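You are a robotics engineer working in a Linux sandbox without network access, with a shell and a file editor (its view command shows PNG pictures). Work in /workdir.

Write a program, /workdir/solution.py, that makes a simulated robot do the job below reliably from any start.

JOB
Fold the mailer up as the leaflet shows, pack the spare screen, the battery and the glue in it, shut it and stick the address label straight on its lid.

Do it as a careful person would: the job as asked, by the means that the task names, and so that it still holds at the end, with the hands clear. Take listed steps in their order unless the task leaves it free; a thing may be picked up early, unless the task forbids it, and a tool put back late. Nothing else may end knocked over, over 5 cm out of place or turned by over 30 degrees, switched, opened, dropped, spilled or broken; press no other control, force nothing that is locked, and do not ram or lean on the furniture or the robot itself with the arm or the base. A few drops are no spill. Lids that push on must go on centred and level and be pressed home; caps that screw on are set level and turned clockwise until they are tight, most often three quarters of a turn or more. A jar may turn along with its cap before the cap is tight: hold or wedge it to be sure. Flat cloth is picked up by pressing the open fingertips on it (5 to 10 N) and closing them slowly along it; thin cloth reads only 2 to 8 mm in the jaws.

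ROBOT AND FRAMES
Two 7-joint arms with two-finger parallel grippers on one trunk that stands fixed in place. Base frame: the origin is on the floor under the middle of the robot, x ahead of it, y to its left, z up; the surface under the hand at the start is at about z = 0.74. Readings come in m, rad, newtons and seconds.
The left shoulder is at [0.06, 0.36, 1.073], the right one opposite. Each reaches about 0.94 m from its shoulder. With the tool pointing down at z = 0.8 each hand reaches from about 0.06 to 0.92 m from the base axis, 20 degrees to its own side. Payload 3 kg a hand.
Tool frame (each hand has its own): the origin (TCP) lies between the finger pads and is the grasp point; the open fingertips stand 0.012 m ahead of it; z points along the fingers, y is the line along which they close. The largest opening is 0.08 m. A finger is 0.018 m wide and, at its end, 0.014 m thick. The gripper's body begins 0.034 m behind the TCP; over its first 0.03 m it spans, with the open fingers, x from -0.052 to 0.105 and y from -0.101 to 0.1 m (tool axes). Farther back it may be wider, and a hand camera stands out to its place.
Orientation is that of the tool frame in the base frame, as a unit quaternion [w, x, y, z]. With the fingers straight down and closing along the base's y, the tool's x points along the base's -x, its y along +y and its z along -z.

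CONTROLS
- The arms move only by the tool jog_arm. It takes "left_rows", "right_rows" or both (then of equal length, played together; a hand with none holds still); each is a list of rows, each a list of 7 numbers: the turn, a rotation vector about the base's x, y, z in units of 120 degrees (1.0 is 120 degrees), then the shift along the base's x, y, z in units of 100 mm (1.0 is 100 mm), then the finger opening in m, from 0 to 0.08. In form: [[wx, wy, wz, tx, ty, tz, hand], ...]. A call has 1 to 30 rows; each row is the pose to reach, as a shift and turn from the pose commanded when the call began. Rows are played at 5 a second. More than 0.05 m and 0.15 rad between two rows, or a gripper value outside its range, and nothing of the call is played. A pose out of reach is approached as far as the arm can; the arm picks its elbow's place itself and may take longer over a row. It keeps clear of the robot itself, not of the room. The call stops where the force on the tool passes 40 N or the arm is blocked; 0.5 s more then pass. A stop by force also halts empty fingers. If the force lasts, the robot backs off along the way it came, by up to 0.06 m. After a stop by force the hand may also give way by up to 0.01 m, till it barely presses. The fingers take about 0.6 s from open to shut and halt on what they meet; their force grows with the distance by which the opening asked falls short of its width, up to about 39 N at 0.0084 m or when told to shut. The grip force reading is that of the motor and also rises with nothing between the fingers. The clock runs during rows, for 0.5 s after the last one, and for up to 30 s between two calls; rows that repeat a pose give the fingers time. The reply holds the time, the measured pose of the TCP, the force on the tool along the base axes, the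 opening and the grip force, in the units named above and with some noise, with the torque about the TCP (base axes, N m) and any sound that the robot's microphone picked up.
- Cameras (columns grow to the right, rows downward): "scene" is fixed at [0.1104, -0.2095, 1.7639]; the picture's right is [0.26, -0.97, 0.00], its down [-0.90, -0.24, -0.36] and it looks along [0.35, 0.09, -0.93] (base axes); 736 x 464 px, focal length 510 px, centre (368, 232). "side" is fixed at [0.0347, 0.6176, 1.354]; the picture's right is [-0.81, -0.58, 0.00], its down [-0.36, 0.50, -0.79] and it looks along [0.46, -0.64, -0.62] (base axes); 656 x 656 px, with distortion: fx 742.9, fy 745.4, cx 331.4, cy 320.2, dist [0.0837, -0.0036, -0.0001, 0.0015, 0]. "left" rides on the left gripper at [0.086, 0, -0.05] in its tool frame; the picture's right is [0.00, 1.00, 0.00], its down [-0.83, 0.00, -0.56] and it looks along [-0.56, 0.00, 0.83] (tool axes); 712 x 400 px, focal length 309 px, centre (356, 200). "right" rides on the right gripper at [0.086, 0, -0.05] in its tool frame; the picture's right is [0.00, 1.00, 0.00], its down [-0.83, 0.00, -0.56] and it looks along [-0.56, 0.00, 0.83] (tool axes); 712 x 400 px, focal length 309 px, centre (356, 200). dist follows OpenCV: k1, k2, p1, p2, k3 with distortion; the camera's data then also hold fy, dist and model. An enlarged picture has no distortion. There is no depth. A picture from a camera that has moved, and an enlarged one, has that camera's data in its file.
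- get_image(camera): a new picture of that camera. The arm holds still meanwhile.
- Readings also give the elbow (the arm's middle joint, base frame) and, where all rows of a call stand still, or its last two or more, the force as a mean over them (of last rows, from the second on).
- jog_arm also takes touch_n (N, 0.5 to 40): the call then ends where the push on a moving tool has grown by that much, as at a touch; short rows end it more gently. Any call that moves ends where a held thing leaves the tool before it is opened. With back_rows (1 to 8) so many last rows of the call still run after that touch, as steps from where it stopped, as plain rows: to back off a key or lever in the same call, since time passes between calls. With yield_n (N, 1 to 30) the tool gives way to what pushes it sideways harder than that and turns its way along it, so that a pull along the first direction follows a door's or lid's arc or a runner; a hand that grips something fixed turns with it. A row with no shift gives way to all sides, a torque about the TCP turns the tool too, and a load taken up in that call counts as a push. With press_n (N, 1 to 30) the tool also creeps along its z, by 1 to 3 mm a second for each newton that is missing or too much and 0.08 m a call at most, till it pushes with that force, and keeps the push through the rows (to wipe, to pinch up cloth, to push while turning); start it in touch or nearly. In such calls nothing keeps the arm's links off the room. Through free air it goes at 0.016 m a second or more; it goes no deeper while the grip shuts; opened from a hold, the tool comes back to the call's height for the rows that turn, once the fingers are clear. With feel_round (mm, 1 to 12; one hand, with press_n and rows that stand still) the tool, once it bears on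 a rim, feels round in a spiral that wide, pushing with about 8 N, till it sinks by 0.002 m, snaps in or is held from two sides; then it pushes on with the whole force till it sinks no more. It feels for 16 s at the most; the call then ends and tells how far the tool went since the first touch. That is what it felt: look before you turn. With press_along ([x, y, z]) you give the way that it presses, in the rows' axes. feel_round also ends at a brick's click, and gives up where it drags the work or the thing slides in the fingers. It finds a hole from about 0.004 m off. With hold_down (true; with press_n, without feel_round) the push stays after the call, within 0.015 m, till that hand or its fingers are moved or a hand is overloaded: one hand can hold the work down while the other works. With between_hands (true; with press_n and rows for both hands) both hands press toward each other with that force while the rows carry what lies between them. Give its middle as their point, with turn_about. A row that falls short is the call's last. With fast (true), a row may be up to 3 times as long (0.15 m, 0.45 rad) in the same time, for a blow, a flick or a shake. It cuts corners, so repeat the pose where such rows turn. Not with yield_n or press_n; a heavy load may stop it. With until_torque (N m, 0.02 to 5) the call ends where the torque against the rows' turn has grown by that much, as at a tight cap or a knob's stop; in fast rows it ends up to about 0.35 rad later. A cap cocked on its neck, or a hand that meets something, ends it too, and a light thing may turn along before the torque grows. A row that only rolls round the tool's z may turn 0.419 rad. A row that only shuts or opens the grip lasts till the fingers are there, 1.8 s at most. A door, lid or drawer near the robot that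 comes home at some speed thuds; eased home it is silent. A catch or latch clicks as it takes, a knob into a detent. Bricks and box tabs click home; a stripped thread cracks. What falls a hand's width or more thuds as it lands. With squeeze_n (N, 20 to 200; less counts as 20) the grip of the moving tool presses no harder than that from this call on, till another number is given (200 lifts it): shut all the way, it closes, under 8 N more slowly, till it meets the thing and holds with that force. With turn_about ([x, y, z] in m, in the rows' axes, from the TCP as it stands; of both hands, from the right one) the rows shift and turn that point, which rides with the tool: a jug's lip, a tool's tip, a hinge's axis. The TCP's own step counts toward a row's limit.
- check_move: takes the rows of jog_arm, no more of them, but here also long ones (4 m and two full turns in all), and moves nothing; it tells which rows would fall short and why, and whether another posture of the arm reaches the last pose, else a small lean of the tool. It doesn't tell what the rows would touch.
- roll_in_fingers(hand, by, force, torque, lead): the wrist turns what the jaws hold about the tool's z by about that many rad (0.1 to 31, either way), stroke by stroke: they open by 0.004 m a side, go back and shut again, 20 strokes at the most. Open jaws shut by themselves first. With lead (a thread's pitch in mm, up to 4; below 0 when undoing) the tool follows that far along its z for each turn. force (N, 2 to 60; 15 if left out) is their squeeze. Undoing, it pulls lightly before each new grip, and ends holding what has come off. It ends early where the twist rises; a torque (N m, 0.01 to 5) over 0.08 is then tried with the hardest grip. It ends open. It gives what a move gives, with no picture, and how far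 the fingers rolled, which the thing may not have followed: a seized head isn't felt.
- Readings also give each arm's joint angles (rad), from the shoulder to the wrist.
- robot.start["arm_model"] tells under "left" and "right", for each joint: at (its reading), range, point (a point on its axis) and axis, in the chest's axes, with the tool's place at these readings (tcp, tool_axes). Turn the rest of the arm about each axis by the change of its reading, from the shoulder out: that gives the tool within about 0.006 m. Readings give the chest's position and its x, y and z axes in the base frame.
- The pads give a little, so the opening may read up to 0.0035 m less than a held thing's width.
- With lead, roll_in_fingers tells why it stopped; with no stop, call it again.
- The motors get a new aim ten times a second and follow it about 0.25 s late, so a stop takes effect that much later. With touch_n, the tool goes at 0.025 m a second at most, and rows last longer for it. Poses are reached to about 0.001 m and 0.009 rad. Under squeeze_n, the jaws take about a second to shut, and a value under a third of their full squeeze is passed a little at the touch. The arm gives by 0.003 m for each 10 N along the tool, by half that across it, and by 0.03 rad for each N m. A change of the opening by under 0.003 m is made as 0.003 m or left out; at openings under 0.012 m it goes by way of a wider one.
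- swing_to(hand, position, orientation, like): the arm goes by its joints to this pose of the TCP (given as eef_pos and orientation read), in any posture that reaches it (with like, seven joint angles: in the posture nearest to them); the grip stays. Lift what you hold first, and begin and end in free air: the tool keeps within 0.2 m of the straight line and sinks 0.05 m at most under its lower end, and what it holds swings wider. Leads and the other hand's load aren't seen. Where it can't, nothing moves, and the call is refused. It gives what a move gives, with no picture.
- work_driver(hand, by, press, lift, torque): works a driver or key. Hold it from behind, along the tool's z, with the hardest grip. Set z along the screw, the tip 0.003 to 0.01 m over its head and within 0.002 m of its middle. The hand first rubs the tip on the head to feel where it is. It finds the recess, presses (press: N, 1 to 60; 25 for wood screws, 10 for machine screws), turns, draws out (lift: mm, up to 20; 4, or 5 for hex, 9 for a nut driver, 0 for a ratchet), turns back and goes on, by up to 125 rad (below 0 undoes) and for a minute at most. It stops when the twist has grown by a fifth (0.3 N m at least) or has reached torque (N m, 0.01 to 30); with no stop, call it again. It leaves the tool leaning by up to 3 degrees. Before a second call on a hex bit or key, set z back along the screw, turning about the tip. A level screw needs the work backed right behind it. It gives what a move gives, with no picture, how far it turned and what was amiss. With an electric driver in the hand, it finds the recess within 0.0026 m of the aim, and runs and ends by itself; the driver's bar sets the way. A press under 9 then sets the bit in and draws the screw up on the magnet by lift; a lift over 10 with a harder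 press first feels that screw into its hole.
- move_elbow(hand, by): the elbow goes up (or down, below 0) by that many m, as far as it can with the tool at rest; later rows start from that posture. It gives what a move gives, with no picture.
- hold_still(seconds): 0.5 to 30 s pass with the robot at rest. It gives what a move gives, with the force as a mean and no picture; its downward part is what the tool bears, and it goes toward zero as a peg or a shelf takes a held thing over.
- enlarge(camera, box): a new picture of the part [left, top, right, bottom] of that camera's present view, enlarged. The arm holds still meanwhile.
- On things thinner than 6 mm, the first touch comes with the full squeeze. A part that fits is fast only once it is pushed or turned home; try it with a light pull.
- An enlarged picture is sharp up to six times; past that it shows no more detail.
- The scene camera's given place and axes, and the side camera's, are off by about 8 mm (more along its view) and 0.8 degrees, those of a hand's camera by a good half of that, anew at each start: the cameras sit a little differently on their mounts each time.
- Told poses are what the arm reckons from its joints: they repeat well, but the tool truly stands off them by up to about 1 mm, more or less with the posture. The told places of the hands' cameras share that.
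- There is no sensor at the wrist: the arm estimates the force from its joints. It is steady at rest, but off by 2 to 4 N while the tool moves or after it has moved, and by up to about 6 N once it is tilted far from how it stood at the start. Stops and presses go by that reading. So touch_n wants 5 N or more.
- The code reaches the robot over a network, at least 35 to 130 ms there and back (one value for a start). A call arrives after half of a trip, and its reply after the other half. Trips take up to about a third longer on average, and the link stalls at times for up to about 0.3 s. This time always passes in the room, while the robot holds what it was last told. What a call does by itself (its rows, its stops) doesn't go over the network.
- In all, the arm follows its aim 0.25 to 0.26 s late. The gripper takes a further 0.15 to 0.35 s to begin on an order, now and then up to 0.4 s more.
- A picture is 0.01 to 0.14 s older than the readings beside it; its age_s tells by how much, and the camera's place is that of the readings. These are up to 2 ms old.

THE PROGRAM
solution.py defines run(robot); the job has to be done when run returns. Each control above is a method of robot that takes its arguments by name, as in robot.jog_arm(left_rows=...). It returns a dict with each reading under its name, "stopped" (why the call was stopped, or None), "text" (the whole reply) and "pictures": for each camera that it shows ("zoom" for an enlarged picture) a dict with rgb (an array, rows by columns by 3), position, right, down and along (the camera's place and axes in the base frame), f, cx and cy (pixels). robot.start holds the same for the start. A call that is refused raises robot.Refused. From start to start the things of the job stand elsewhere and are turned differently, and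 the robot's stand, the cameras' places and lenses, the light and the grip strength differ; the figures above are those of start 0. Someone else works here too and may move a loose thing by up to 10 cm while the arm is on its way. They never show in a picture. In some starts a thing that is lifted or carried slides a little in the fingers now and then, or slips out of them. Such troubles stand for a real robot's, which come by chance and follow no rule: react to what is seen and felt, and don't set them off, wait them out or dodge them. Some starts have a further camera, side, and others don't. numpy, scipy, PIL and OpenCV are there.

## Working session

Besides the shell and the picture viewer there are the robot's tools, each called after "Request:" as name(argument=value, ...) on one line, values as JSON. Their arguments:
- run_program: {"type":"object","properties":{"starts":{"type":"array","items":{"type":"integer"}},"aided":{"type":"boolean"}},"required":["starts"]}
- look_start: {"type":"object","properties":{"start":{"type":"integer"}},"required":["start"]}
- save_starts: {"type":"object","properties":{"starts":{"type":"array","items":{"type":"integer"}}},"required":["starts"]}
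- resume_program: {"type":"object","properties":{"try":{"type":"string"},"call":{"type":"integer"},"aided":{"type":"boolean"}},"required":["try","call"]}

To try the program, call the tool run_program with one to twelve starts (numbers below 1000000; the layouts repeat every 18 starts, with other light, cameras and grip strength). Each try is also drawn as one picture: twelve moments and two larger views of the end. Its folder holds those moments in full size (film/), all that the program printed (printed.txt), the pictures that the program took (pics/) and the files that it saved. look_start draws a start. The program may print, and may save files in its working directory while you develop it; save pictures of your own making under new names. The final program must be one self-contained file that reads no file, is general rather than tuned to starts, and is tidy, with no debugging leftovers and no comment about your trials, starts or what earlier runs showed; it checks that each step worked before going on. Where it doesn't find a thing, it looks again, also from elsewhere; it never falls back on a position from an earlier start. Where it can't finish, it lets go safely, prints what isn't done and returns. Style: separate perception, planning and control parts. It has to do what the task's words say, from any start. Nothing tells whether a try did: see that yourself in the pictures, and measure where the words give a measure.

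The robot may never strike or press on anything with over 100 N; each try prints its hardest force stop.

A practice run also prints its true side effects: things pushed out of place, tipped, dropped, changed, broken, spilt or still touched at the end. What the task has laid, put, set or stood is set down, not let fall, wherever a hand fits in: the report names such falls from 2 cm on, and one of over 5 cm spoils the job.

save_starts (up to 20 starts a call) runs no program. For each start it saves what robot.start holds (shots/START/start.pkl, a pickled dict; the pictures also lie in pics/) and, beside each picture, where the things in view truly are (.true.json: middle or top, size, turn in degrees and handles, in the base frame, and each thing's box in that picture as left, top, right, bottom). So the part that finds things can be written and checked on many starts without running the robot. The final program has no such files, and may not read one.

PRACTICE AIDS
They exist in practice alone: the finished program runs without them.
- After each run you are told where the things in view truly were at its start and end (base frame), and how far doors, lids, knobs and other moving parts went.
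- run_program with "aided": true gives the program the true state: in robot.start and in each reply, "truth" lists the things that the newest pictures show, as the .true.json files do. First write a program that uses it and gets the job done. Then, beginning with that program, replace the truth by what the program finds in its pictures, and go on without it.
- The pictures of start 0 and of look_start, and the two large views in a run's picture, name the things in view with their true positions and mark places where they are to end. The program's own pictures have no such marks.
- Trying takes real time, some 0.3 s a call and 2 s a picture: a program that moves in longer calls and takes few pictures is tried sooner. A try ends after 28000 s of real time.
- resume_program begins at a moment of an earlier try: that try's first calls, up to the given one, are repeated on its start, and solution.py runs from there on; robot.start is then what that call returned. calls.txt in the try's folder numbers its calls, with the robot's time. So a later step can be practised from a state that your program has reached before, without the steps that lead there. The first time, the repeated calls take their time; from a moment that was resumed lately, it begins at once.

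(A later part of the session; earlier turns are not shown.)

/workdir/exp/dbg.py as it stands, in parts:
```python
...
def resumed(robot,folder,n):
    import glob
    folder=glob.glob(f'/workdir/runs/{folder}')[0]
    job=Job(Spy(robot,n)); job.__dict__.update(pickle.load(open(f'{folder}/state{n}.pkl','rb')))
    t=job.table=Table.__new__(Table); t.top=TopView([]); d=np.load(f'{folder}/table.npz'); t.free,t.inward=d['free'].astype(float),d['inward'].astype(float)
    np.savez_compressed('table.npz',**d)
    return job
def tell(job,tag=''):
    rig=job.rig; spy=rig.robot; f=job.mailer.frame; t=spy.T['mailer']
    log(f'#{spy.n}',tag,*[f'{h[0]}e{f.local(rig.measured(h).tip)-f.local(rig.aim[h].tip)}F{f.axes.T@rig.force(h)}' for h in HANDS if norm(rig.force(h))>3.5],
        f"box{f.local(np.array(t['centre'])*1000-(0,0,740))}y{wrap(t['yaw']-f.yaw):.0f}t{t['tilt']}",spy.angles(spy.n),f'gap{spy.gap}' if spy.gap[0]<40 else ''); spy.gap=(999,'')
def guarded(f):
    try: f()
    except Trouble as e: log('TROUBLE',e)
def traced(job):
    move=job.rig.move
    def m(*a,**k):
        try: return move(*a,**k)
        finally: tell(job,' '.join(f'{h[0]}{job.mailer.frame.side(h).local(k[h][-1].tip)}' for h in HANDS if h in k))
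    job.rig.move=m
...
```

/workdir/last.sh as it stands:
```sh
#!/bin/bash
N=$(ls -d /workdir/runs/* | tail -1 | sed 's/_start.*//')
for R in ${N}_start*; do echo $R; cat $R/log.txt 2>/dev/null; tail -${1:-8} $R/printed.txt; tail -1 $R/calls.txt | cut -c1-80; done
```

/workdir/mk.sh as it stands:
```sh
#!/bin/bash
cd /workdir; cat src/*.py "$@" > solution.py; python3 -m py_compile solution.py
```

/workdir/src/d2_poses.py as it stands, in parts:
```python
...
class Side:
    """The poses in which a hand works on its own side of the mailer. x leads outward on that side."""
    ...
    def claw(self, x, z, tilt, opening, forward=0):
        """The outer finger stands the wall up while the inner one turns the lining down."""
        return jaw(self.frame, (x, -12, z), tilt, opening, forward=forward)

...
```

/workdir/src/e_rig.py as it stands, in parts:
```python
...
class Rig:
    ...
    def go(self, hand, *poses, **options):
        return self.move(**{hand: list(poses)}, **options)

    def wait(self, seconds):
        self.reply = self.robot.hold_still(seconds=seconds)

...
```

```bash
cd /workdir; cat dev/w2.py dev/w3.py | cut -c1-260; grep -B8 -A3 click runs/079_start14/log.txt | cut -c1-230; grep -B7 -A2 click runs/080_start14/log.txt | cut -c1-230;  grep -B7 -A2 click runs/082_start14/log.txt | cut -c1-230
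```

```text
def lock(g,S,h):
    go=lambda *P,**k: g.mv(**{h:list(P)},**k)
    go(claw(S,90.3,40,0,24,8),claw(S,90.1,31,0,9.3,8),step=0.008); g.wait(0.5); g.tell(('pinch',g.last[h+'_opening'],g.last[h+'_gripper_force']))
    for z in (22,16,13):
        r=go(claw(S,90.1,z,0,9.3,8),step=0.004); g.tell((z,g.last[h+'_opening'],g.last[h+'_gripper_force']))
        if 'click' in r['text']: break
    go(claw(S,90.1,28,0,9.3,8),claw(S,100,30,0,30,8)); g.tell('released')
def main(robot):
    g=X(robot,14); W=g.W; L,R=W.side(-1),W.side(1); g.A.update(F=78,B=75,T=15,Lfe=77,Rfe=78,Lbe=73,Rbe=74)
    def both(f,**k): g.mv(left=f(L),right=f(R),**k)
    E=lambda S,x,z,a,op,Y=-12: claw(S,x,z,a,op,0,Y,'inner','back')
    both(lambda S:[E(S,*q) for q in ((219,24,27,0,-3),(209,39,35,0,-5),(194,52,42,0,-8),(178,62,45,0),(157,76,45,25),(132,86,45,50))],step=0.012); g.tell('lifted')
    both(lambda S:[claw(S,*q) for q in ((148,43,45,50),(122,44,45,50),(105,46,45,50),(91,48,45,48))],step=0.012); g.tell('up')
    g.mv(left=[claw(L,91,50,55,50)],step=0.012)
    g.mv(right=[claw(R,91,47,30,43,3),claw(R,90.5,48,15,39,6),claw(R,90.3,50,3,36,8)],step=0.008); g.tell('loose')
    g.mv(left=[claw(L,*q) for q in ((105,46,45,50),(122,44,45,50),(148,43,45,50),(190,50,45,50),(215,70,40,50),(215,150,20,50))],step=0.02); g.tell('left off'); g.A['Low']=43
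    Fr=lambda x,y,z: L.pose((x,y-53.3,z),lean(EX,38),EX,80)
    g.mv(left=[L.pose((140,-20,170),lean(EX,25),az(-45),80),Fr(80,-40,150),Fr(55,-80,100),Fr(55,-80,50)]); g.tell('front')
    g.mv(left=[Fr(55,-64,50),Fr(55,-49,50)],step=0.006); g.tell('F pushed')
    g.mv(left=[Fr(55,-75,50)],step=0.01); g.tell('F released')
    Tu=lambda x,y,z: L.pose((x,y+13.3,z),lean(EX,35),EX,0)
    g.mv(left=[Fr(60,-70,110),Fr(70,-10,170),Tu(130,0,200),Tu(150,130,220),Tu(45,130,198)]); g.tell('back')
    for y in (70,45,32):
        g.mv(left=[Tu(45,y,200)],step=0.012); g.tell(y)
    lock(g,R,'right'); g.need(Rtop=85)
    g.mv(left=[Tu(45,70,200)])
    W=g.locate(); L,R=W.side(-1),W.side(1)
    g.mv(right=[claw(R,100,60,0,50,8),claw(R,100,60,30,50,4),claw(R,90.5,50,55,50)]); g.tell('stop')
    g.mv(left=[Tu(150,80,220),L.pose((170,0,190),lean(EX,25),az(-45),50),claw(L,215,150,20,50),claw(L,215,70,40,50),claw(L,190,50,45,50)]); g.tell('claw')
    g.mv(left=[claw(L,*q) for q in ((148,43,45,50),(122,44,45,50),(105,46,45,50),(91,48,45,48))],step=0.012); g.tell('up')
    g.mv(left=[claw(L,91,47,30,43,3),claw(L,90.5,48,15,39,6),claw(L,90.3,50,3,36,8)],step=0.008); g.tell('loose')
    lock(g,L,'left')
    g.mv(left=[claw(L,100,110,0,30,8),claw(L,200,140,10,30,8)],right=[claw(R,120,70,50,50),claw(R,200,120,20,50)]); g.tell('done'); g.view((0,0,60),0.35)
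def lock(g,S,h):
    go=lambda *P,**k: g.mv(**{h:list(P)},**k)
    go(claw(S,90.3,40,0,24,8),claw(S,90.1,31,0,9.3,8),step=0.008); g.wait(0.5); g.tell(('pinch',g.last[h+'_opening'],g.last[h+'_gripper_force']))
    for z in (22,16,13):
        r=go(claw(S,90.1,z,0,9.3,8),step=0.004); g.tell((z,g.last[h+'_opening'],g.last[h+'_gripper_force']))
        if 'click' in r['text']: break
    go(claw(S,90.1,28,0,9.3,8),claw(S,100,30,0,30,8)); g.tell('released')
def main(robot):
    g=X(robot,14); W=g.W; L,R=W.side(-1),W.side(1); g.A.update(F=88,B=87,T=15,Lfe=77,Rfe=88,Lbe=73,Rbe=88,Row=90,Rtop=90,Riw=90)
    E=lambda S,x,z,a,op,Y=-12: claw(S,x,z,a,op,0,Y,'inner','back')
    Tu=lambda x,y,z: L.pose((x,y+13.3,z),lean(EX,35),EX,0)
    g.mv(left=[Tu(150,80,220),L.pose((200,0,190),lean(EX,25),az(-45),0),E(L,205,130,25,0),E(L,190,75,42,0)]); g.tell('claw')
    g.mv(left=[E(L,*q) for q in ((178,66,45,0),(157,76,45,25),(132,86,45,50))],step=0.012); g.tell('lifted')
    g.mv(left=[claw(L,*q) for q in ((148,43,45,50),(122,44,45,50),(105,46,45,50),(91,48,45,48))],step=0.012); g.tell('up')
    g.mv(left=[claw(L,91,47,30,43,3),claw(L,90.5,48,15,39,6),claw(L,90.3,50,3,36,8)],step=0.008); g.tell('loose')
    lock(g,L,'left')
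    g.mv(left=[claw(L,100,110,0,30,8),claw(L,200,140,10,30,8)],right=[claw(R,120,70,50,50),claw(R,200,120,20,50)]); g.tell('done'); g.view((0,0,60),0.35)
#3 ((0, 6), 0.0091, 22.2) |r e-0,0,0 F5,-2,22 |box 0,1,1 y-85 t0 Riw=108 Row=90 Rfe=90 Rtop=72 Rbe=90 T=16 F=85 B=82 LID=11 Low=43 [l T:-0] [r wrist/T:-12 Row:-1 Rtop:-1 slab/Riw:-0 slab/Rtop:-0 Riw:0]
#5 ((0, 6), 0.0091, 21.7) |r e-0,0,0 F4,-2,22 |box 0,1,1 y-85 t0  [l T:0] [r wrist/T:-12 Row:-1 Rtop:-1 slab/Riw:-0 slab/Rtop:-0 Riw:0]
#7 ((-3, 6), 0.0091, 21.3) |r e-1,0,3 F5,-4,27 |box 0,1,1 y-85 t0  [l T:-0] [r wrist/T:-13 Row:-1 Rtop:-1 slab/Rtop:-0 slab/Riw:-0 Riw:0 slab/Row:2 wrist/LID:2 wrist/Rwing:2]
#9 ((-3, 9.3), 0.0095, 4.4) |r e-1,1,3 F1,-1,1 |box -1,1,1 y-85 t0 Riw=111 Rtop=69 [l T:-1] [r wrist/T:-12 Rtop:-0 Riw:-0 slab/Rtop:-0 slab/Riw:-0 Row:0 wrist/LID:2 wrist/Rwing:2]
#11 ((-3, 9.3), 0.0095, 4.4) |r e-1,1,3 F1,-1,1 |box -1,1,1 y-85 t0  [l T:-1] [r wrist/T:-12 Riw:-0 Rtop:-0 slab/Rtop:-0 slab/Riw:-0 Row:0 wrist/Rwing:2 wrist/LID:2]
     > heard: click
#13 ((-5, 9.3), 0.0099, 6.2) |r e-1,1,3 F5,-1,24 |box -1,1,1 y-85 t0 Riw=90 Rtop=90 F=87 B=86 LID=7 [l T:-1] [r wrist/T:-13 Row:-0 Rtop:-0 wrist/Rwing:-0 wrist/LID:-0 slab/Rtop:-0 slab/Riw:-0 slab/Row:-0 Riw:-0]
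resync right
#15 released |box 1,1,2 y-85 t0 T=14 [l T:-0] [r wrist/T:-13 wrist/LID:-1 wrist/Rwing:-0]
#10 back |box -3,-1,1 y-89 t0 Rbe=88 [r Rtop:-1 Row:-0 Riw:0]
#11 70 |box -1,-4,1 y-87 t0 B=78 [l T:-9] [r Rtop:-1 Row:-1 Riw:0]
#12 45 |box -2,-5,1 y-86 t0 B=85 LID=4 [l T:-2] [r Row:-0 Rtop:-0 Riw:1]
#13 32 |box -3,-7,2 y-85 t0 B=87 LID=5 [l T:-1] [r Rtop:0 Row:0 Riw:0]
#15 ('pinch', 0.0103, 8.1) |r e-1,1,5 F0,0,11 |box -0,-6,2 y-84 t0 Rtop=55 Row=90 Rbe=90 [l T:-1] [r Row:-0 Rtop:-0 Riw:-0]
#16 (22, 0.0099, 6.5) |r e1,0,5 F4,-3,16 |box 2,-6,2 y-84 t0 Riw=120 Rtop=59 [l T:-1] [r slab/Rtop:-1 slab/Riw:-1 Row:-1 Rtop:-1 Riw:0]
#17 (16, 0.0099, 7.8) |r e1,1,10 F4,-5,24 |box 2,-6,2 y-84 t0 Riw=107 Rtop=73 [l T:-1] [r Row:-1 Rtop:-1 slab/Riw:-1 slab/Rtop:-1 Riw:0 slab/Row:2]
     > heard: click
#18 (13, 0.0099, 7.3) |r e1,1,11 F6,-6,30 |box 1,-6,2 y-84 t0 Riw=90 Rtop=90 [r Riw:-1 Row:-0 Rtop:-0 slab/Riw:-0 slab/Rtop:-0 slab/Row:-0 slab/Rfe:1]
#19 released |box 0,-9,1 y-83 t0 Rtop=88 LID=2 [l T:-2]
right_elbow: [0.229, -0.246, 1.3282]
left joints allow a turn about the tool's z of: [5.236, -2.269]
chest position: [-0.0002, 0.0, 1.073]
chest axes: [[1.0, 0.0, 0.0], [0.0, 1.0, 0.0], [0.0, 0.0, 1.0]]
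stopped in row 3 (left hand): the held thing left the tool; the commanded pose is now the measured one
#5 (9.1, 0.0095, 2.9, np.float64(25.6)) |l e1,1,4 F0,-1,14 |box 1,-1,2 y-83 t1 Liw=109 Ltop=71 [l slab/Ltop:-1 slab/Liw:-1 Liw:-1 Ltop:-1 Low:0 slab/Low:2] [r Row:0]
#6 (9.1, 0.0095, 3.0, np.float64(25.6)) |l e1,1,4 F0,-1,14 |box 1,-1,2 y-83 t1  [l slab/Ltop:-1 slab/Liw:-1 Ltop:-1 Liw:-1 Low:0 slab/Low:2] [r Row:0]
     > heard: click
#7 (9.1, 0.0099, 3.7, np.float64(23.4)) |l e0,1,8 F-1,-3,26 |box 1,-1,3 y-83 t1 Liw=89 Ltop=91 [l Liw:-1 Ltop:-1 slab/Ltop:-1 slab/Low:-1 slab/Liw:-1 slab/Lfe:1 Low:1] [r Row:0]
#8 (9.1, 0.0099, 3.2, np.float64(23.4)) |l e0,1,8 F-1,-3,26 |box 1,-1,3 y-83 t1  [l Liw:-1 Ltop:-1 slab/Ltop:-1 slab/Low:-1 slab/Liw:-1 slab/Lfe:1 Low:1] [r Row:0]
```

```bash
cd /workdir; sed -i 's/{spy.angles(spy.n)}//; s/F{f.axes.T@rig.force(h)}'"'"' for h in HANDS if norm(rig.force(h))>3.5/F{f.axes.T@rig.force(h)}o{rig.measured(h).opening:.1f}g{rig.reply[h+"_gripper_force"]:.0f}'"'"' for h in HANDS if norm(rig.force(h))>5.5/' exp/dbg.py; grep -n "def tell" -A3 exp/dbg.py | cut -c1-200
cat > exp/t1.py <<'E'
def main(robot):
    job=resumed(robot,'114_start14',204); rig=job.rig; traced(job); rig.robot.n=216
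    hand='right'; plan=Side(job.mailer,hand)
    rig.aim[hand]=plan.claw(90.3,50,3,36,8) if 0 else rig.aim[hand]
    rig.go(hand, plan.claw(90.3, 40, 0, 24, 8)); rig.go(hand, plan.claw(90.1, 31, 0, 15, 8), step=8)
    for z,o in ((26,15),(22,15),(19,13),(22,13),(22,9.3),(22,9.3),(19,9.3),(16,9.3),(13,9.3)):
        if rig.go(hand, plan.claw(90.1, z, 0, o, 8), step=4): break
    rig.wait(2); tell(job)
def run(robot): guarded(lambda: main(robot))
E
./mk.sh exp/dbg.py exp/t1.py; sed -n 208,218p runs/115_start14/calls.txt | cut -c1-100
```

```text
85:def tell(job,tag=''):
86-    rig=job.rig; spy=rig.robot; f=job.mailer.frame; t=spy.T['mailer']
87-    log(f'#{spy.n}',tag,*[f'{h[0]}e{f.local(rig.measured(h).tip)-f.local(rig.aim[h].tip)}F{f.axes.T@rig.force(h)}o{rig.measured(h).opening:.1f}g{rig.reply[h+"_gripper_force"]:.0f}' for h in HANDS i
88-        f"box{f.local(np.array(t['centre'])*1000-(0,0,740))}y{wrap(t['yaw']-f.yaw):.0f}t{t['tilt']}",spy.angles(spy.n),f'gap{spy.gap}' if spy.gap[0]<40 else ''); spy.gap=(999,'')
208 506.9 s jog_arm
209 512.6 s jog_arm
210 512.7 s get_image
211 514.1 s jog_arm
212 515.2 s jog_arm
213 516.4 s jog_arm
214 517.9 s jog_arm
215 519.2 s jog_arm
216 520.1 s jog_arm
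217 521.2 s hold_still
218 522.1 s jog_arm
```

Request:
resume_program(try="115_start14", call=214, aided=true)

```text
start 14: the program ran to its end; ended at 534 s after 14 calls; force stops 0; side effects: order mailer right side is still touched; order mailer right inner is still touched; order mailer left side is still touched; order mailer left inner is still touched; order mailer right roll is still touched; picture: runs/116_start14/film.png
truly, at the start (base frame, m): mailer middle [0.449, 0.106, 0.741], turned -86.0 degrees; spare screen middle [0.583, 0.398, 0.748], turned -55.0 degrees; mailer inside top [0.453, 0.106, 0.743], turned -86.0 degrees; battery middle [0.48, 0.523, 0.748], turned -6.0 degrees; glue middle [0.7, 0.265, 0.749], turned -145.0 degrees; address label middle [0.588, -0.326, 0.815], turned -82.0 degrees; mailer left inner wall middle [0.435, 0.297, 0.741], turned to -0.0 degrees (shut 90.0, open 0.0); label feeder middle [0.628, -0.32, 0.777], turned -82.0 degrees; mailer right lid wing middle [0.616, 0.017, 0.741], turned to 0.0 degrees (shut 90.0, open 0.0); mailer left wall top middle [0.437, 0.262, 0.741], turned to -0.0 degrees (shut 90.0, open 0.0); mailer right back ear middle [0.536, 0.005, 0.741], turned to 0.0 degrees (shut 90.0, open 0.0); mailer left outer wall middle [0.44, 0.226, 0.741], turned to -0.0 degrees (shut 90.0, open 0.0); mailer right inner wall middle [0.463, -0.086, 0.741], turned to -0.0 degrees (shut 90.0, open 0.0); mailer left back ear middle [0.521, 0.217, 0.741], turned to 0.0 degrees (shut 90.0, open 0.0); mailer right wall top middle [0.46, -0.051, 0.741], turned to -0.0 degrees (shut 90.0, open 0.0); mailer right outer wall middle [0.457, -0.015, 0.741], turned to -0.0 degrees (shut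 90.0, open 0.0)
truly, at the end (base frame, m): mailer middle [0.454, 0.039, 0.742], turned -89.0 degrees; spare screen middle [0.58, 0.66, 0.748], turned 0.0 degrees; mailer inside top [0.458, 0.039, 0.743], turned -89.0 degrees; battery middle [0.48, 0.523, 0.748], turned -6.0 degrees; glue middle [0.442, 0.66, 0.749], turned 0.0 degrees; address label middle [0.588, -0.326, 0.815], turned -82.0 degrees; mailer right inner wall middle [0.456, -0.042, 0.777], turned to 108.8 degrees (shut 90.0, open 0.0); mailer right outer wall middle [0.456, -0.049, 0.774], turned to 89.9 degrees (shut 90.0, open 0.0); mailer left wall top middle [0.452, 0.131, 0.81], turned to 5.2 degrees (shut 90.0, open 0.0); mailer right front ear middle [0.428, -0.047, 0.773], turned to 89.5 degrees (shut 90.0, open 0.0); mailer left inner wall middle [0.453, 0.103, 0.829], turned to 58.0 degrees (shut 90.0, open 0.0); mailer right wall top middle [0.456, -0.046, 0.808], turned to 69.6 degrees (shut 90.0, open 0.0); mailer right back ear middle [0.485, -0.045, 0.773], turned to 89.5 degrees (shut 90.0, open 0.0); mailer left outer wall middle [0.452, 0.129, 0.775], turned to 86.6 degrees (shut 90.0, open 0.0); mailer left front ear middle [0.424, 0.124, 0.773], turned to 89.1 degrees (shut 90.0, open 0.0); mailer left back ear middle [0.481, 0.125, 0.774], turned to 89.0 degrees (shut 90.0, open 0.0)
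truly, parts that move: mailer left inner wall turns from 90 (shut) to 0 (open) degrees: -0 at the start, -0 to 71.2 on the way, 58 at the end; mailer right lid wing turns from 90 (shut) to 0 (open) degrees: 0 at the start, 0 to 0 on the way, 0 at the end; mailer left wall top turns from 90 (shut) to 0 (open) degrees: -0 at the start, -1.2 to 6.1 on the way, 5.2 at the end; mailer right back ear turns from 90 (shut) to 0 (open) degrees: 0 at the start, 0 to 90 on the way, 89.5 at the end; mailer left outer wall turns from 90 (shut) to 0 (open) degrees: -0 at the start, -0 to 89.7 on the way, 86.6 at the end; mailer right inner wall turns from 90 (shut) to 0 (open) degrees: -0 at the start, -0 to 141 on the way, 108.8 at the end; mailer left back ear turns from 90 (shut) to 0 (open) degrees: 0 at the start, 0 to 89.4 on the way, 89 at the end; mailer right wall top turns from 90 (shut) to 0 (open) degrees: -0 at the start, -1.2 to 69.8 on the way, 69.6 at the end
```

```bash
cd /workdir; ./last.sh 3
```

```text
/workdir/runs/116_start14
#217 r[ 78. -12.  40.] le[0. 0. 0.]F[-4. -2.  3.]o50.5g0 box[ 1. -6.  1.]y0t0 Ltop=4 Riw=141 Rtop=9 Liw=58 Row=90 Rfe=90 Low=87 Rbe=90 Lfe=89 Lbe=89 
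#218 r[ 83. -12.  31.] re[0. 1. 4.]F[ 3. -3. 11.]o13.3g38 box[ 0. -5.  1.]y0t0 Ltop=4 Riw=130 Rtop=40 Liw=58 Row=90 Rfe=90 Low=88 Rbe=90 Lfe=89 Lbe=89 
  #219 STOP stopped in row 1 (right hand): the held thing left the tool; the commanded pose is now the measured one
#220 r[ 83. -12.  26.] re[ 1. -0.  3.]F[ 3. -1.  5.]o15.6g3 box[ 2. -6.  1.]y0t0 Ltop=5 Riw=126 Rtop=43 Liw=59 Row=90 Rfe=90 Low=86 Rbe=90 Lfe=89 Lbe=89 
#221 r[ 83. -12.  22.] re[ 1. -0.  6.]F[ 6. -2. 16.]o15.6g3 box[ 2. -6.  1.]y0t0 Ltop=5 Riw=126 Rtop=44 Liw=59 Row=90 Rfe=90 Low=86 Rbe=90 Lfe=89 Lbe=89 
#222 r[ 84. -12.  19.] re[ 0. -0.  9.]F[ 6. -4. 24.]o14.8g12 box[ 1. -5.  2.]y0t0 Ltop=5 Riw=126 Rtop=45 Liw=59 Row=90 Rfe=90 Low=86 Rbe=90 Lfe=89 Lbe=89 
#223 r[ 84. -12.  22.] le[ 0. -0.  0.]F[-4. -2.  3.]o50.5g0 re[1. 0. 6.]F[ 4. -2. 17.]o14.4g11 box[ 1. -5.  2.]y0t0 Ltop=5 Riw=126 Rtop=46 Liw=60 Row=90 Rfe=90 Low=86 Rbe=90 Lfe=89 Lbe=89 
#224 r[ 85. -12.  22.] re[ 0. -0.  6.]F[ 1. -0. 12.]o11.0g10 box[ 1. -5.  2.]y0t0 Ltop=5 Riw=124 Rtop=52 Liw=58 Row=90 Rfe=90 Low=86 Rbe=90 Lfe=89 Lbe=89 
#225 r[ 85. -12.  22.] re[ 0. -0.  5.]F[ 3. -3. 13.]o10.6g9 box[ 1. -5.  1.]y0t0 Ltop=5 Riw=122 Rtop=54 Liw=58 Row=90 Rfe=90 Low=86 Rbe=90 Lfe=89 Lbe=89 
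#226 r[ 85. -12.  19.] re[0. 0. 8.]F[ 4. -4. 21.]o10.6g9 box[ 1. -5.  2.]y0t0 Ltop=5 Riw=122 Rtop=55 Liw=58 Row=90 Rfe=90 Low=86 Rbe=90 Lfe=89 Lbe=89 
#227 r[ 85. -12.  16.] re[ 0.  0. 11.]F[ 6. -6. 29.]o10.6g9 box[ 1. -5.  2.]y0t0 Ltop=5 Riw=120 Rtop=57 Liw=58 Row=90 Rfe=90 Low=86 Rbe=90 Lfe=89 Lbe=89 
#228 r[ 85. -12.  13.] re[ 1.  0. 13.]F[ 8. -5. 34.]o10.6g10 box[ 1. -5.  2.]y0t0 Ltop=5 Riw=109 Rtop=70 Liw=58 Row=90 Rfe=90 Low=86 Rbe=90 Lfe=89 Lbe=89 
#229  le[-0. -0.  0.]F[-4. -2.  3.]o50.5g0 re[ 0.  0. 13.]F[ 7. -4. 34.]o10.6g9 box[ 1. -5.  2.]y0t0 Ltop=5 Riw=109 Rtop=70 Liw=58 Row=90 Rfe=90 Low=87 Rbe=90 Lfe=89 Lbe=89 
228 533.5 s hold_still
```

```bash
cd /workdir; cat > exp/t1.py <<'E'
def main(robot):
    job=resumed(robot,'114_start14',204); rig=job.rig; traced(job); rig.robot.n=216
    hand='right'; plan=Side(job.mailer,hand)
    rig.go(hand, plan.claw(90.3, 40, 0, 24, 8)); rig.go(hand, plan.claw(89.5, 31, 0, 6, 8), step=8)
    for z,o in ((26,6),(22,6),(22,9),(22,9),(19,9),(16,9),(13,9),(22,9),(22,4),(22,9),(17,9),(13,9)):
        if rig.go(hand, plan.claw(85+o/2, z, 0, o, 8), step=4): break
    rig.wait(2); tell(job)
def run(robot): guarded(lambda: main(robot))
E
./mk.sh exp/dbg.py exp/t1.py
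```

```text
(no output)
```

Request:
resume_program(try="115_start14", call=214, aided=true)

```text
start 14: the program ran to its end; ended at 537 s after 15 calls; force stops 0; side effects: order mailer right side is still touched; order mailer right inner is still touched; order mailer left side is still touched; order mailer left inner is still touched; order mailer right roll is still touched; picture: runs/117_start14/film.png
truly, at the start (base frame, m): mailer middle [0.449, 0.106, 0.741], turned -86.0 degrees; spare screen middle [0.583, 0.398, 0.748], turned -55.0 degrees; mailer inside top [0.453, 0.106, 0.743], turned -86.0 degrees; battery middle [0.48, 0.523, 0.748], turned -6.0 degrees; glue middle [0.7, 0.265, 0.749], turned -145.0 degrees; address label middle [0.588, -0.326, 0.815], turned -82.0 degrees; mailer left inner wall middle [0.435, 0.297, 0.741], turned to -0.0 degrees (shut 90.0, open 0.0); label feeder middle [0.628, -0.32, 0.777], turned -82.0 degrees; mailer right lid wing middle [0.616, 0.017, 0.741], turned to 0.0 degrees (shut 90.0, open 0.0); mailer left wall top middle [0.437, 0.262, 0.741], turned to -0.0 degrees (shut 90.0, open 0.0); mailer right back ear middle [0.536, 0.005, 0.741], turned to 0.0 degrees (shut 90.0, open 0.0); mailer left outer wall middle [0.44, 0.226, 0.741], turned to -0.0 degrees (shut 90.0, open 0.0); mailer right inner wall middle [0.463, -0.086, 0.741], turned to -0.0 degrees (shut 90.0, open 0.0); mailer left back ear middle [0.521, 0.217, 0.741], turned to 0.0 degrees (shut 90.0, open 0.0); mailer right wall top middle [0.46, -0.051, 0.741], turned to -0.0 degrees (shut 90.0, open 0.0); mailer right outer wall middle [0.457, -0.015, 0.741], turned to -0.0 degrees (shut 90.0, open 0.0)
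truly, at the end (base frame, m): mailer middle [0.455, 0.04, 0.742], turned -89.0 degrees; spare screen middle [0.58, 0.66, 0.748], turned 0.0 degrees; battery middle [0.48, 0.523, 0.748], turned -6.0 degrees; glue middle [0.442, 0.66, 0.749], turned 0.0 degrees; address label middle [0.588, -0.326, 0.815], turned -82.0 degrees; mailer right inner wall middle [0.456, -0.042, 0.776], turned to 99.6 degrees (shut 90.0, open 0.0); mailer right outer wall middle [0.456, -0.048, 0.774], turned to 89.7 degrees (shut 90.0, open 0.0); mailer left wall top middle [0.453, 0.13, 0.81], turned to 4.2 degrees (shut 90.0, open 0.0); mailer right front ear middle [0.428, -0.045, 0.773], turned to 89.4 degrees (shut 90.0, open 0.0); mailer left inner wall middle [0.454, 0.103, 0.83], turned to 57.2 degrees (shut 90.0, open 0.0); mailer right wall top middle [0.456, -0.045, 0.807], turned to 80.7 degrees (shut 90.0, open 0.0); mailer right back ear middle [0.485, -0.044, 0.773], turned to 89.4 degrees (shut 90.0, open 0.0); mailer left outer wall middle [0.453, 0.13, 0.775], turned to 88.4 degrees (shut 90.0, open 0.0); mailer left front ear middle [0.425, 0.125, 0.773], turned to 89.3 degrees (shut 90.0, open 0.0); mailer left back ear middle [0.482, 0.126, 0.773], turned to 89.3 degrees (shut 90.0, open 0.0); mailer left lid wing middle [0.504, 0.142, 0.854], turned to 0.4 degrees (shut 90.0, open 0.0)
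truly, parts that move: mailer left inner wall turns from 90 (shut) to 0 (open) degrees: -0 at the start, -0 to 59.4 on the way, 57.2 at the end; mailer right lid wing turns from 90 (shut) to 0 (open) degrees: 0 at the start, 0 to 0 on the way, 0 at the end; mailer left wall top turns from 90 (shut) to 0 (open) degrees: -0 at the start, -0 to 4.8 on the way, 4.2 at the end; mailer right back ear turns from 90 (shut) to 0 (open) degrees: 0 at the start, 0 to 90 on the way, 89.4 at the end; mailer left outer wall turns from 90 (shut) to 0 (open) degrees: -0 at the start, -0 to 88.5 on the way, 88.4 at the end; mailer right inner wall turns from 90 (shut) to 0 (open) degrees: -0 at the start, -0 to 141 on the way, 99.6 at the end; mailer left back ear turns from 90 (shut) to 0 (open) degrees: 0 at the start, 0 to 89.3 on the way, 89.3 at the end; mailer right wall top turns from 90 (shut) to 0 (open) degrees: -0 at the start, -0 to 80.7 on the way, 80.7 at the end
```

```bash
cd /workdir; ./last.sh 3 | sed 's/Rfe=.*//; s/Ltop=[0-9]* //; s/Liw=[0-9]* //'
```

```text
/workdir/runs/117_start14
#217 r[ 78. -12.  40.] le[0. 0. 0.]F[-4. -2.  3.]o50.5g0 box[ 1. -6.  1.]y0t0 Riw=141 Rtop=9 Row=90 
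#218 r[ 86. -12.  31.] le[ 0. -0. -0.]F[-4. -3.  3.]o50.5g0 re[-1.  1.  3.]F[-0. -1.  6.]o11.0g39 box[ 2. -6.  1.]y0t0 Riw=128 Rtop=46 Row=90 
#219 r[ 85. -12.  26.] le[ 0. -0.  0.]F[-4. -2.  3.]o50.5g0 re[1. 1. 7.]F[ 6. -5. 18.]o8.7g18 box[ 1. -5.  1.]y0t0 Riw=122 Rtop=57 Row=90 
#220 r[ 85. -12.  22.] re[1. 2. 8.]F[ 7. -4. 22.]o8.7g18 box[ 1. -5.  1.]y0t0 Riw=120 Rtop=59 Row=90 
#221 r[ 85. -12.  22.] box[ 2. -6.  2.]y0t0 Riw=124 Rtop=52 Row=90 
#222 r[ 85. -12.  22.] box[ 1. -5.  1.]y0t0 Riw=123 Rtop=54 Row=90 
#223 r[ 85. -12.  19.] re[1. 1. 8.]F[ 5. -1. 20.]o9.9g6 box[ 1. -5.  1.]y0t0 Riw=119 Rtop=59 Row=90 
#224 r[ 85. -12.  16.] re[ 1.  1. 10.]F[ 6. -4. 28.]o10.3g9 box[ 1. -5.  1.]y0t0 Riw=110 Rtop=69 Row=90 
#225 r[ 85. -12.  13.] re[ 0.  1. 13.]F[ 8. -5. 34.]o10.3g9 box[ 1. -5.  1.]y0t0 Riw=109 Rtop=69 Row=90 
#226 r[ 85. -12.  22.] re[1. 1. 4.]F[ 3.  0. 11.]o10.3g8 box[ 1. -5.  1.]y0t0 Riw=109 Rtop=69 Row=90 
#227 r[ 85. -12.  22.] re[0. 1. 4.]F[ 3.  1. 10.]o9.1g34 box[ 0. -4.  1.]y0t0 Riw=110 Rtop=70 Row=90 
#228 r[ 85. -12.  22.] box[ 0. -4.  1.]y0t0 Riw=116 Rtop=63 Row=90 
  #229 heard: click
#229 r[ 85. -12.  17.] re[-0.  1.  8.]F[ 4.  0. 20.]o9.5g5 box[ 0. -4.  2.]y0t0 Riw=100 Rtop=81 Row=90 
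#230  re[-0.  1.  8.]F[ 4. -0. 20.]o9.5g5 box[ 0. -4.  2.]y0t0 Riw=100 Rtop=81 Row=90 
229 537.4 s hold_still
```

```bash
cd /workdir && wc -l src/*.py exp/dbg.py && cat mk.sh res.sh last.sh && cat src/a_geometry.py src/b_model.py
```

```text
  112 src/a_geometry.py
  114 src/b_model.py
  324 src/c_perception.py
  129 src/d1_layout.py
  197 src/d2_poses.py
   87 src/e_rig.py
  461 src/f_job.py
  101 exp/dbg.py
 1525 total
#!/bin/bash
cd /workdir; cat src/*.py "$@" > solution.py; python3 -m py_compile solution.py
#!/bin/bash
# res.sh folder n 'python statements'
cd /workdir; cat > exp/r1.py <<EOT
def main(robot):
    job=resumed(robot,'$1',$2); rig=job.rig
    ${3:-job.fold(); job.finish()}
def run(robot): guarded(lambda: main(robot))
EOT
./mk.sh exp/dbg.py exp/r1.py
#!/bin/bash
N=$(ls -d /workdir/runs/* | tail -1 | sed 's/_start.*//')
for R in ${N}_start*; do echo $R; cat $R/log.txt 2>/dev/null; tail -${1:-8} $R/printed.txt; tail -1 $R/calls.txt | cut -c1-80; done
"""Folds a mailer from its flat blank, packs it, shuts it and sticks the address label on its lid.

Lengths are in mm and angles in degrees. The world frame is the robot's base frame, raised to the table top.
The mailer's frame lies in the middle of its floor, with x toward its right wall and y toward its back wall.
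"""
import itertools
from collections import namedtuple

import cv2
import numpy as np
from scipy import ndimage, stats
from scipy.spatial.transform import Rotation

# ======================================================================================================
# Geometry
# ======================================================================================================

EX, EY, EZ = np.eye(3)
TABLE_TOP = np.array([0.0, 0.0, 0.74])
HANDS = ('left', 'right')
OTHER = {'left': 'right', 'right': 'left'}
SIGN = {'left': -1, 'right': 1}


class Trouble(Exception):
    """A step has gone wrong."""


def vec(*values):
    return np.array(values, float)


def sin(angle):
    return np.sin(np.radians(angle))


def cos(angle):
    return np.cos(np.radians(angle))


def norm(v):
    return float(np.linalg.norm(v))


def unit(v):
    return np.asarray(v, float) / norm(v)


def wrap(angle, period=360):
    return (angle + period / 2) % period - period / 2


def turn(axis, angle=1.0):
    """The rotation by angle * |axis| about axis."""
    return cv2.Rodrigues(np.radians(angle * np.asarray(axis, float)))[0]


def turn_between(a, b):
    """The rotation vector that takes the axes a to the axes b."""
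    return np.degrees(Rotation.from_matrix(b @ a.T).as_rotvec())


def heading(angle):
    return vec(cos(angle), sin(angle), 0)


def lean(toward, angle):
    return EZ * cos(angle) + unit(toward) * sin(angle)


def rectangle(x0, x1, y0, y1):
    return [(x0, y0), (x1, y0), (x1, y1), (x0, y1)]


class Pose(namedtuple('Pose', 'tip axes opening')):
    """A hand in the world: the point between its fingertips, its tool axes and its opening."""

    def moved(self, shift):
        return self._replace(tip=self.tip + shift)

    def opened(self, opening):
        return self._replace(opening=opening)


class Frame:
    """An upright frame on the table. Mirrored in x, it lets one routine serve either side of the mailer."""

    def __init__(self, x=0.0, y=0.0, yaw=0.0, mirror=1):
        self.origin, self.yaw = vec(x, y, 0), yaw
        self.axes = turn(EZ, yaw) @ np.diag([mirror, 1.0, 1.0])

    def side(self, hand):
        return Frame(*self.origin[:2], self.yaw, SIGN[hand])

    def point(self, p):
        return np.asarray(p, float) @ self.axes.T + self.origin

    def local(self, p):
        return (np.asarray(p, float) - self.origin) @ self.axes

    def pose(self, tip, up, camera, opening):
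        """up leads from the fingertips to the wrist, camera to the side on which the hand's camera rides."""
        z = -self.axes @ unit(up)
        x = self.axes @ camera
        x = unit(x - z * (x @ z))
        return Pose(self.point(tip), np.c_[x, np.cross(z, x), z], opening)

    def shift(self, pose, *by):
        return pose.moved(self.axes @ vec(*by))


WORLD = Frame()


# ======================================================================================================
# Models of the things
# ======================================================================================================

class Part:
    """An upright prism. A panel of the mailer also hangs from a parent, by a crease through a point along an axis."""

    def __init__(self, corners, height, parent=None, crease=None, axis=None):
        self.corners, self.height = np.array(corners, float), height
        self.parent, self.crease, self.axis = parent, crease, axis
        points, tangents = [], []
        for a, b in zip(self.corners, np.roll(self.corners, -1, axis=0)):
            count = int(norm(b - a) / 6) + 1
            points += [a + (b - a) * (k + 0.5) / count for k in range(count)]
            tangents += [unit(b - a)] * count
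        self.edge, self.tangent = np.pad(points, ((0, 0), (0, 1))), np.pad(tangents, ((0, 0), (0, 1)))
        self.solid = np.array([(x, y, z) for z in (0, height) for x, y in self.corners])


CARD = 3.0


def blank_panels():
    def panel(corners, parent, crease, axis, flip=(1, 1)):
        return Part(np.array(corners) * flip, CARD, parent, vec(*crease, CARD / 2), vec(*axis, 0))

    panels = {
        'floor': Part(rectangle(-88, 88, -49, 49), CARD),
        'front': panel(rectangle(-86.5, 86.5, -113, -49), 'floor', (0, -49), (-1, 0)),
        'back': panel(rectangle(-86.5, 86.5, 49, 114), 'floor', (0, 49), (1, 0)),
        'lid': panel(rectangle(-78.5, 78.5, 114, 208.5), 'back', (0, 114), (1, 0)),
        'tuck': panel([(-73, 208.5), (73, 208.5), (73, 248), (67, 261), (52, 267.5), (-52, 267.5), (-67, 261),
                       (-73, 248)], 'lid', (0, 208.5), (1, 0))}
    ear = [(85, 52.6), (126, 52.6), (130, 57), (130, 97), (106, 112), (85, 113)]
    lining = [(160.1, -47), (222.5, -43), (222.5, -9.5), (225.5, -9.5), (225.5, 9.5), (222.5, 9.5), (222.5, 43),
              (160.1, 47)]
    wing = [(77, 118), (90, 120), (105, 129), (120, 142), (134, 158), (134, 184), (77, 204)]
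    for side, s in SIGN.items():
        for name, corners, parent, x, flip_y in (
                ('wall', rectangle(88.4, 153.1, -50.5, 50.5), 'floor', 88.4, 1),
                ('rim', rectangle(153.1, 160.1, -47.5, 47.5), side + ' wall', 153.1, 1),
                ('lining', lining, side + ' rim', 160.1, 1),
                ('front ear', ear, 'front', 85, -1),
                ('back ear', ear, 'back', 85, 1),
                ('wing', wing, 'lid', 77, 1)):
            panels[f'{side} {name}'] = panel(corners, parent, (x * s, 0), (0, -s), (s, flip_y))
    return panels


class Thing(dict):
    """Where a thing lies: its x, y, yaw and perhaps z, and the angles of its creases under the panels' names."""

    def __init__(self, parts, state):
        super().__init__({name: 0.0 for name, part in parts.items() if part.parent}, **state)
        self.parts = parts

    def but(self, changes):
        return Thing(self.parts, {**self, **changes})

    def at(self, frame):
        return self.but(dict(x=frame.origin[0], y=frame.origin[1], yaw=frame.yaw))

    @property
    def frame(self):
        return Frame(self['x'], self['y'], self['yaw'])

    def placed(self):
        """The axes and the origin of every part, in the world."""
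        places = {}
        for name, part in self.parts.items():
            if part.parent is None:
                places[name] = turn(EZ, self['yaw']), vec(self['x'], self['y'], self.get('z', 0))
            else:
                axes, origin = places[part.parent]
                folded = axes @ turn(part.axis, self[name])
                places[name] = folded, origin + (axes - folded) @ part.crease
        return places

    def spot(self, name, *point):
        axes, origin = self.placed()[name]
        return axes @ vec(*point) + origin

    def solids(self):
        return [self.parts[name].solid @ axes.T + origin for name, (axes, origin) in self.placed().items()]

    def outline(self):
        return np.vstack([self.parts[name].edge @ axes.T + origin for name, (axes, origin) in self.placed().items()])


def block(length, width, height, y=0.0):
    return {'body': Part(rectangle(-length / 2, length / 2, y - width / 2, y + width / 2), height)}


def fingers(hand):
    """The corners of two solids that amply hold the fingers of a hand."""
    corners = np.array([(x, hand.opening / 2 + y, z) for x in (-14, 14) for y, z in ((-4, 4), (19, 4), (-4, -46), (34, -46))])
    return [hand.tip + (corners * (1, side, 1)) @ hand.axes.T for side in (1, -1)]


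def side_angles(side, wall, rim, lining):
    return {side + ' wall': wall, side + ' rim': rim, side + ' lining': lining}


# A side wall is locked, or it has sprung back from there, or it has hardly been lifted.
SIDE_STATES = ((90, 90, 90), (43, 25, 45), (70, 60, 60), (20, 15, 35), (2, 5, 20))
PANELS = blank_panels()
BLANK = Thing(PANELS, dict(x=0.0, y=0.0, yaw=0.0))
ITEM_SIZES = {'spare screen': (132, 58, 16), 'battery': (85, 48, 16), 'glue': (115, 24, 18)}
ITEM_COLOURS = {'spare screen': 'orange', 'battery': 'blue', 'glue': 'white'}
LABEL = block(60, 85, 0)
FEEDER_HEIGHT = 75
FEEDER = block(120, 118, FEEDER_HEIGHT, y=40)
```

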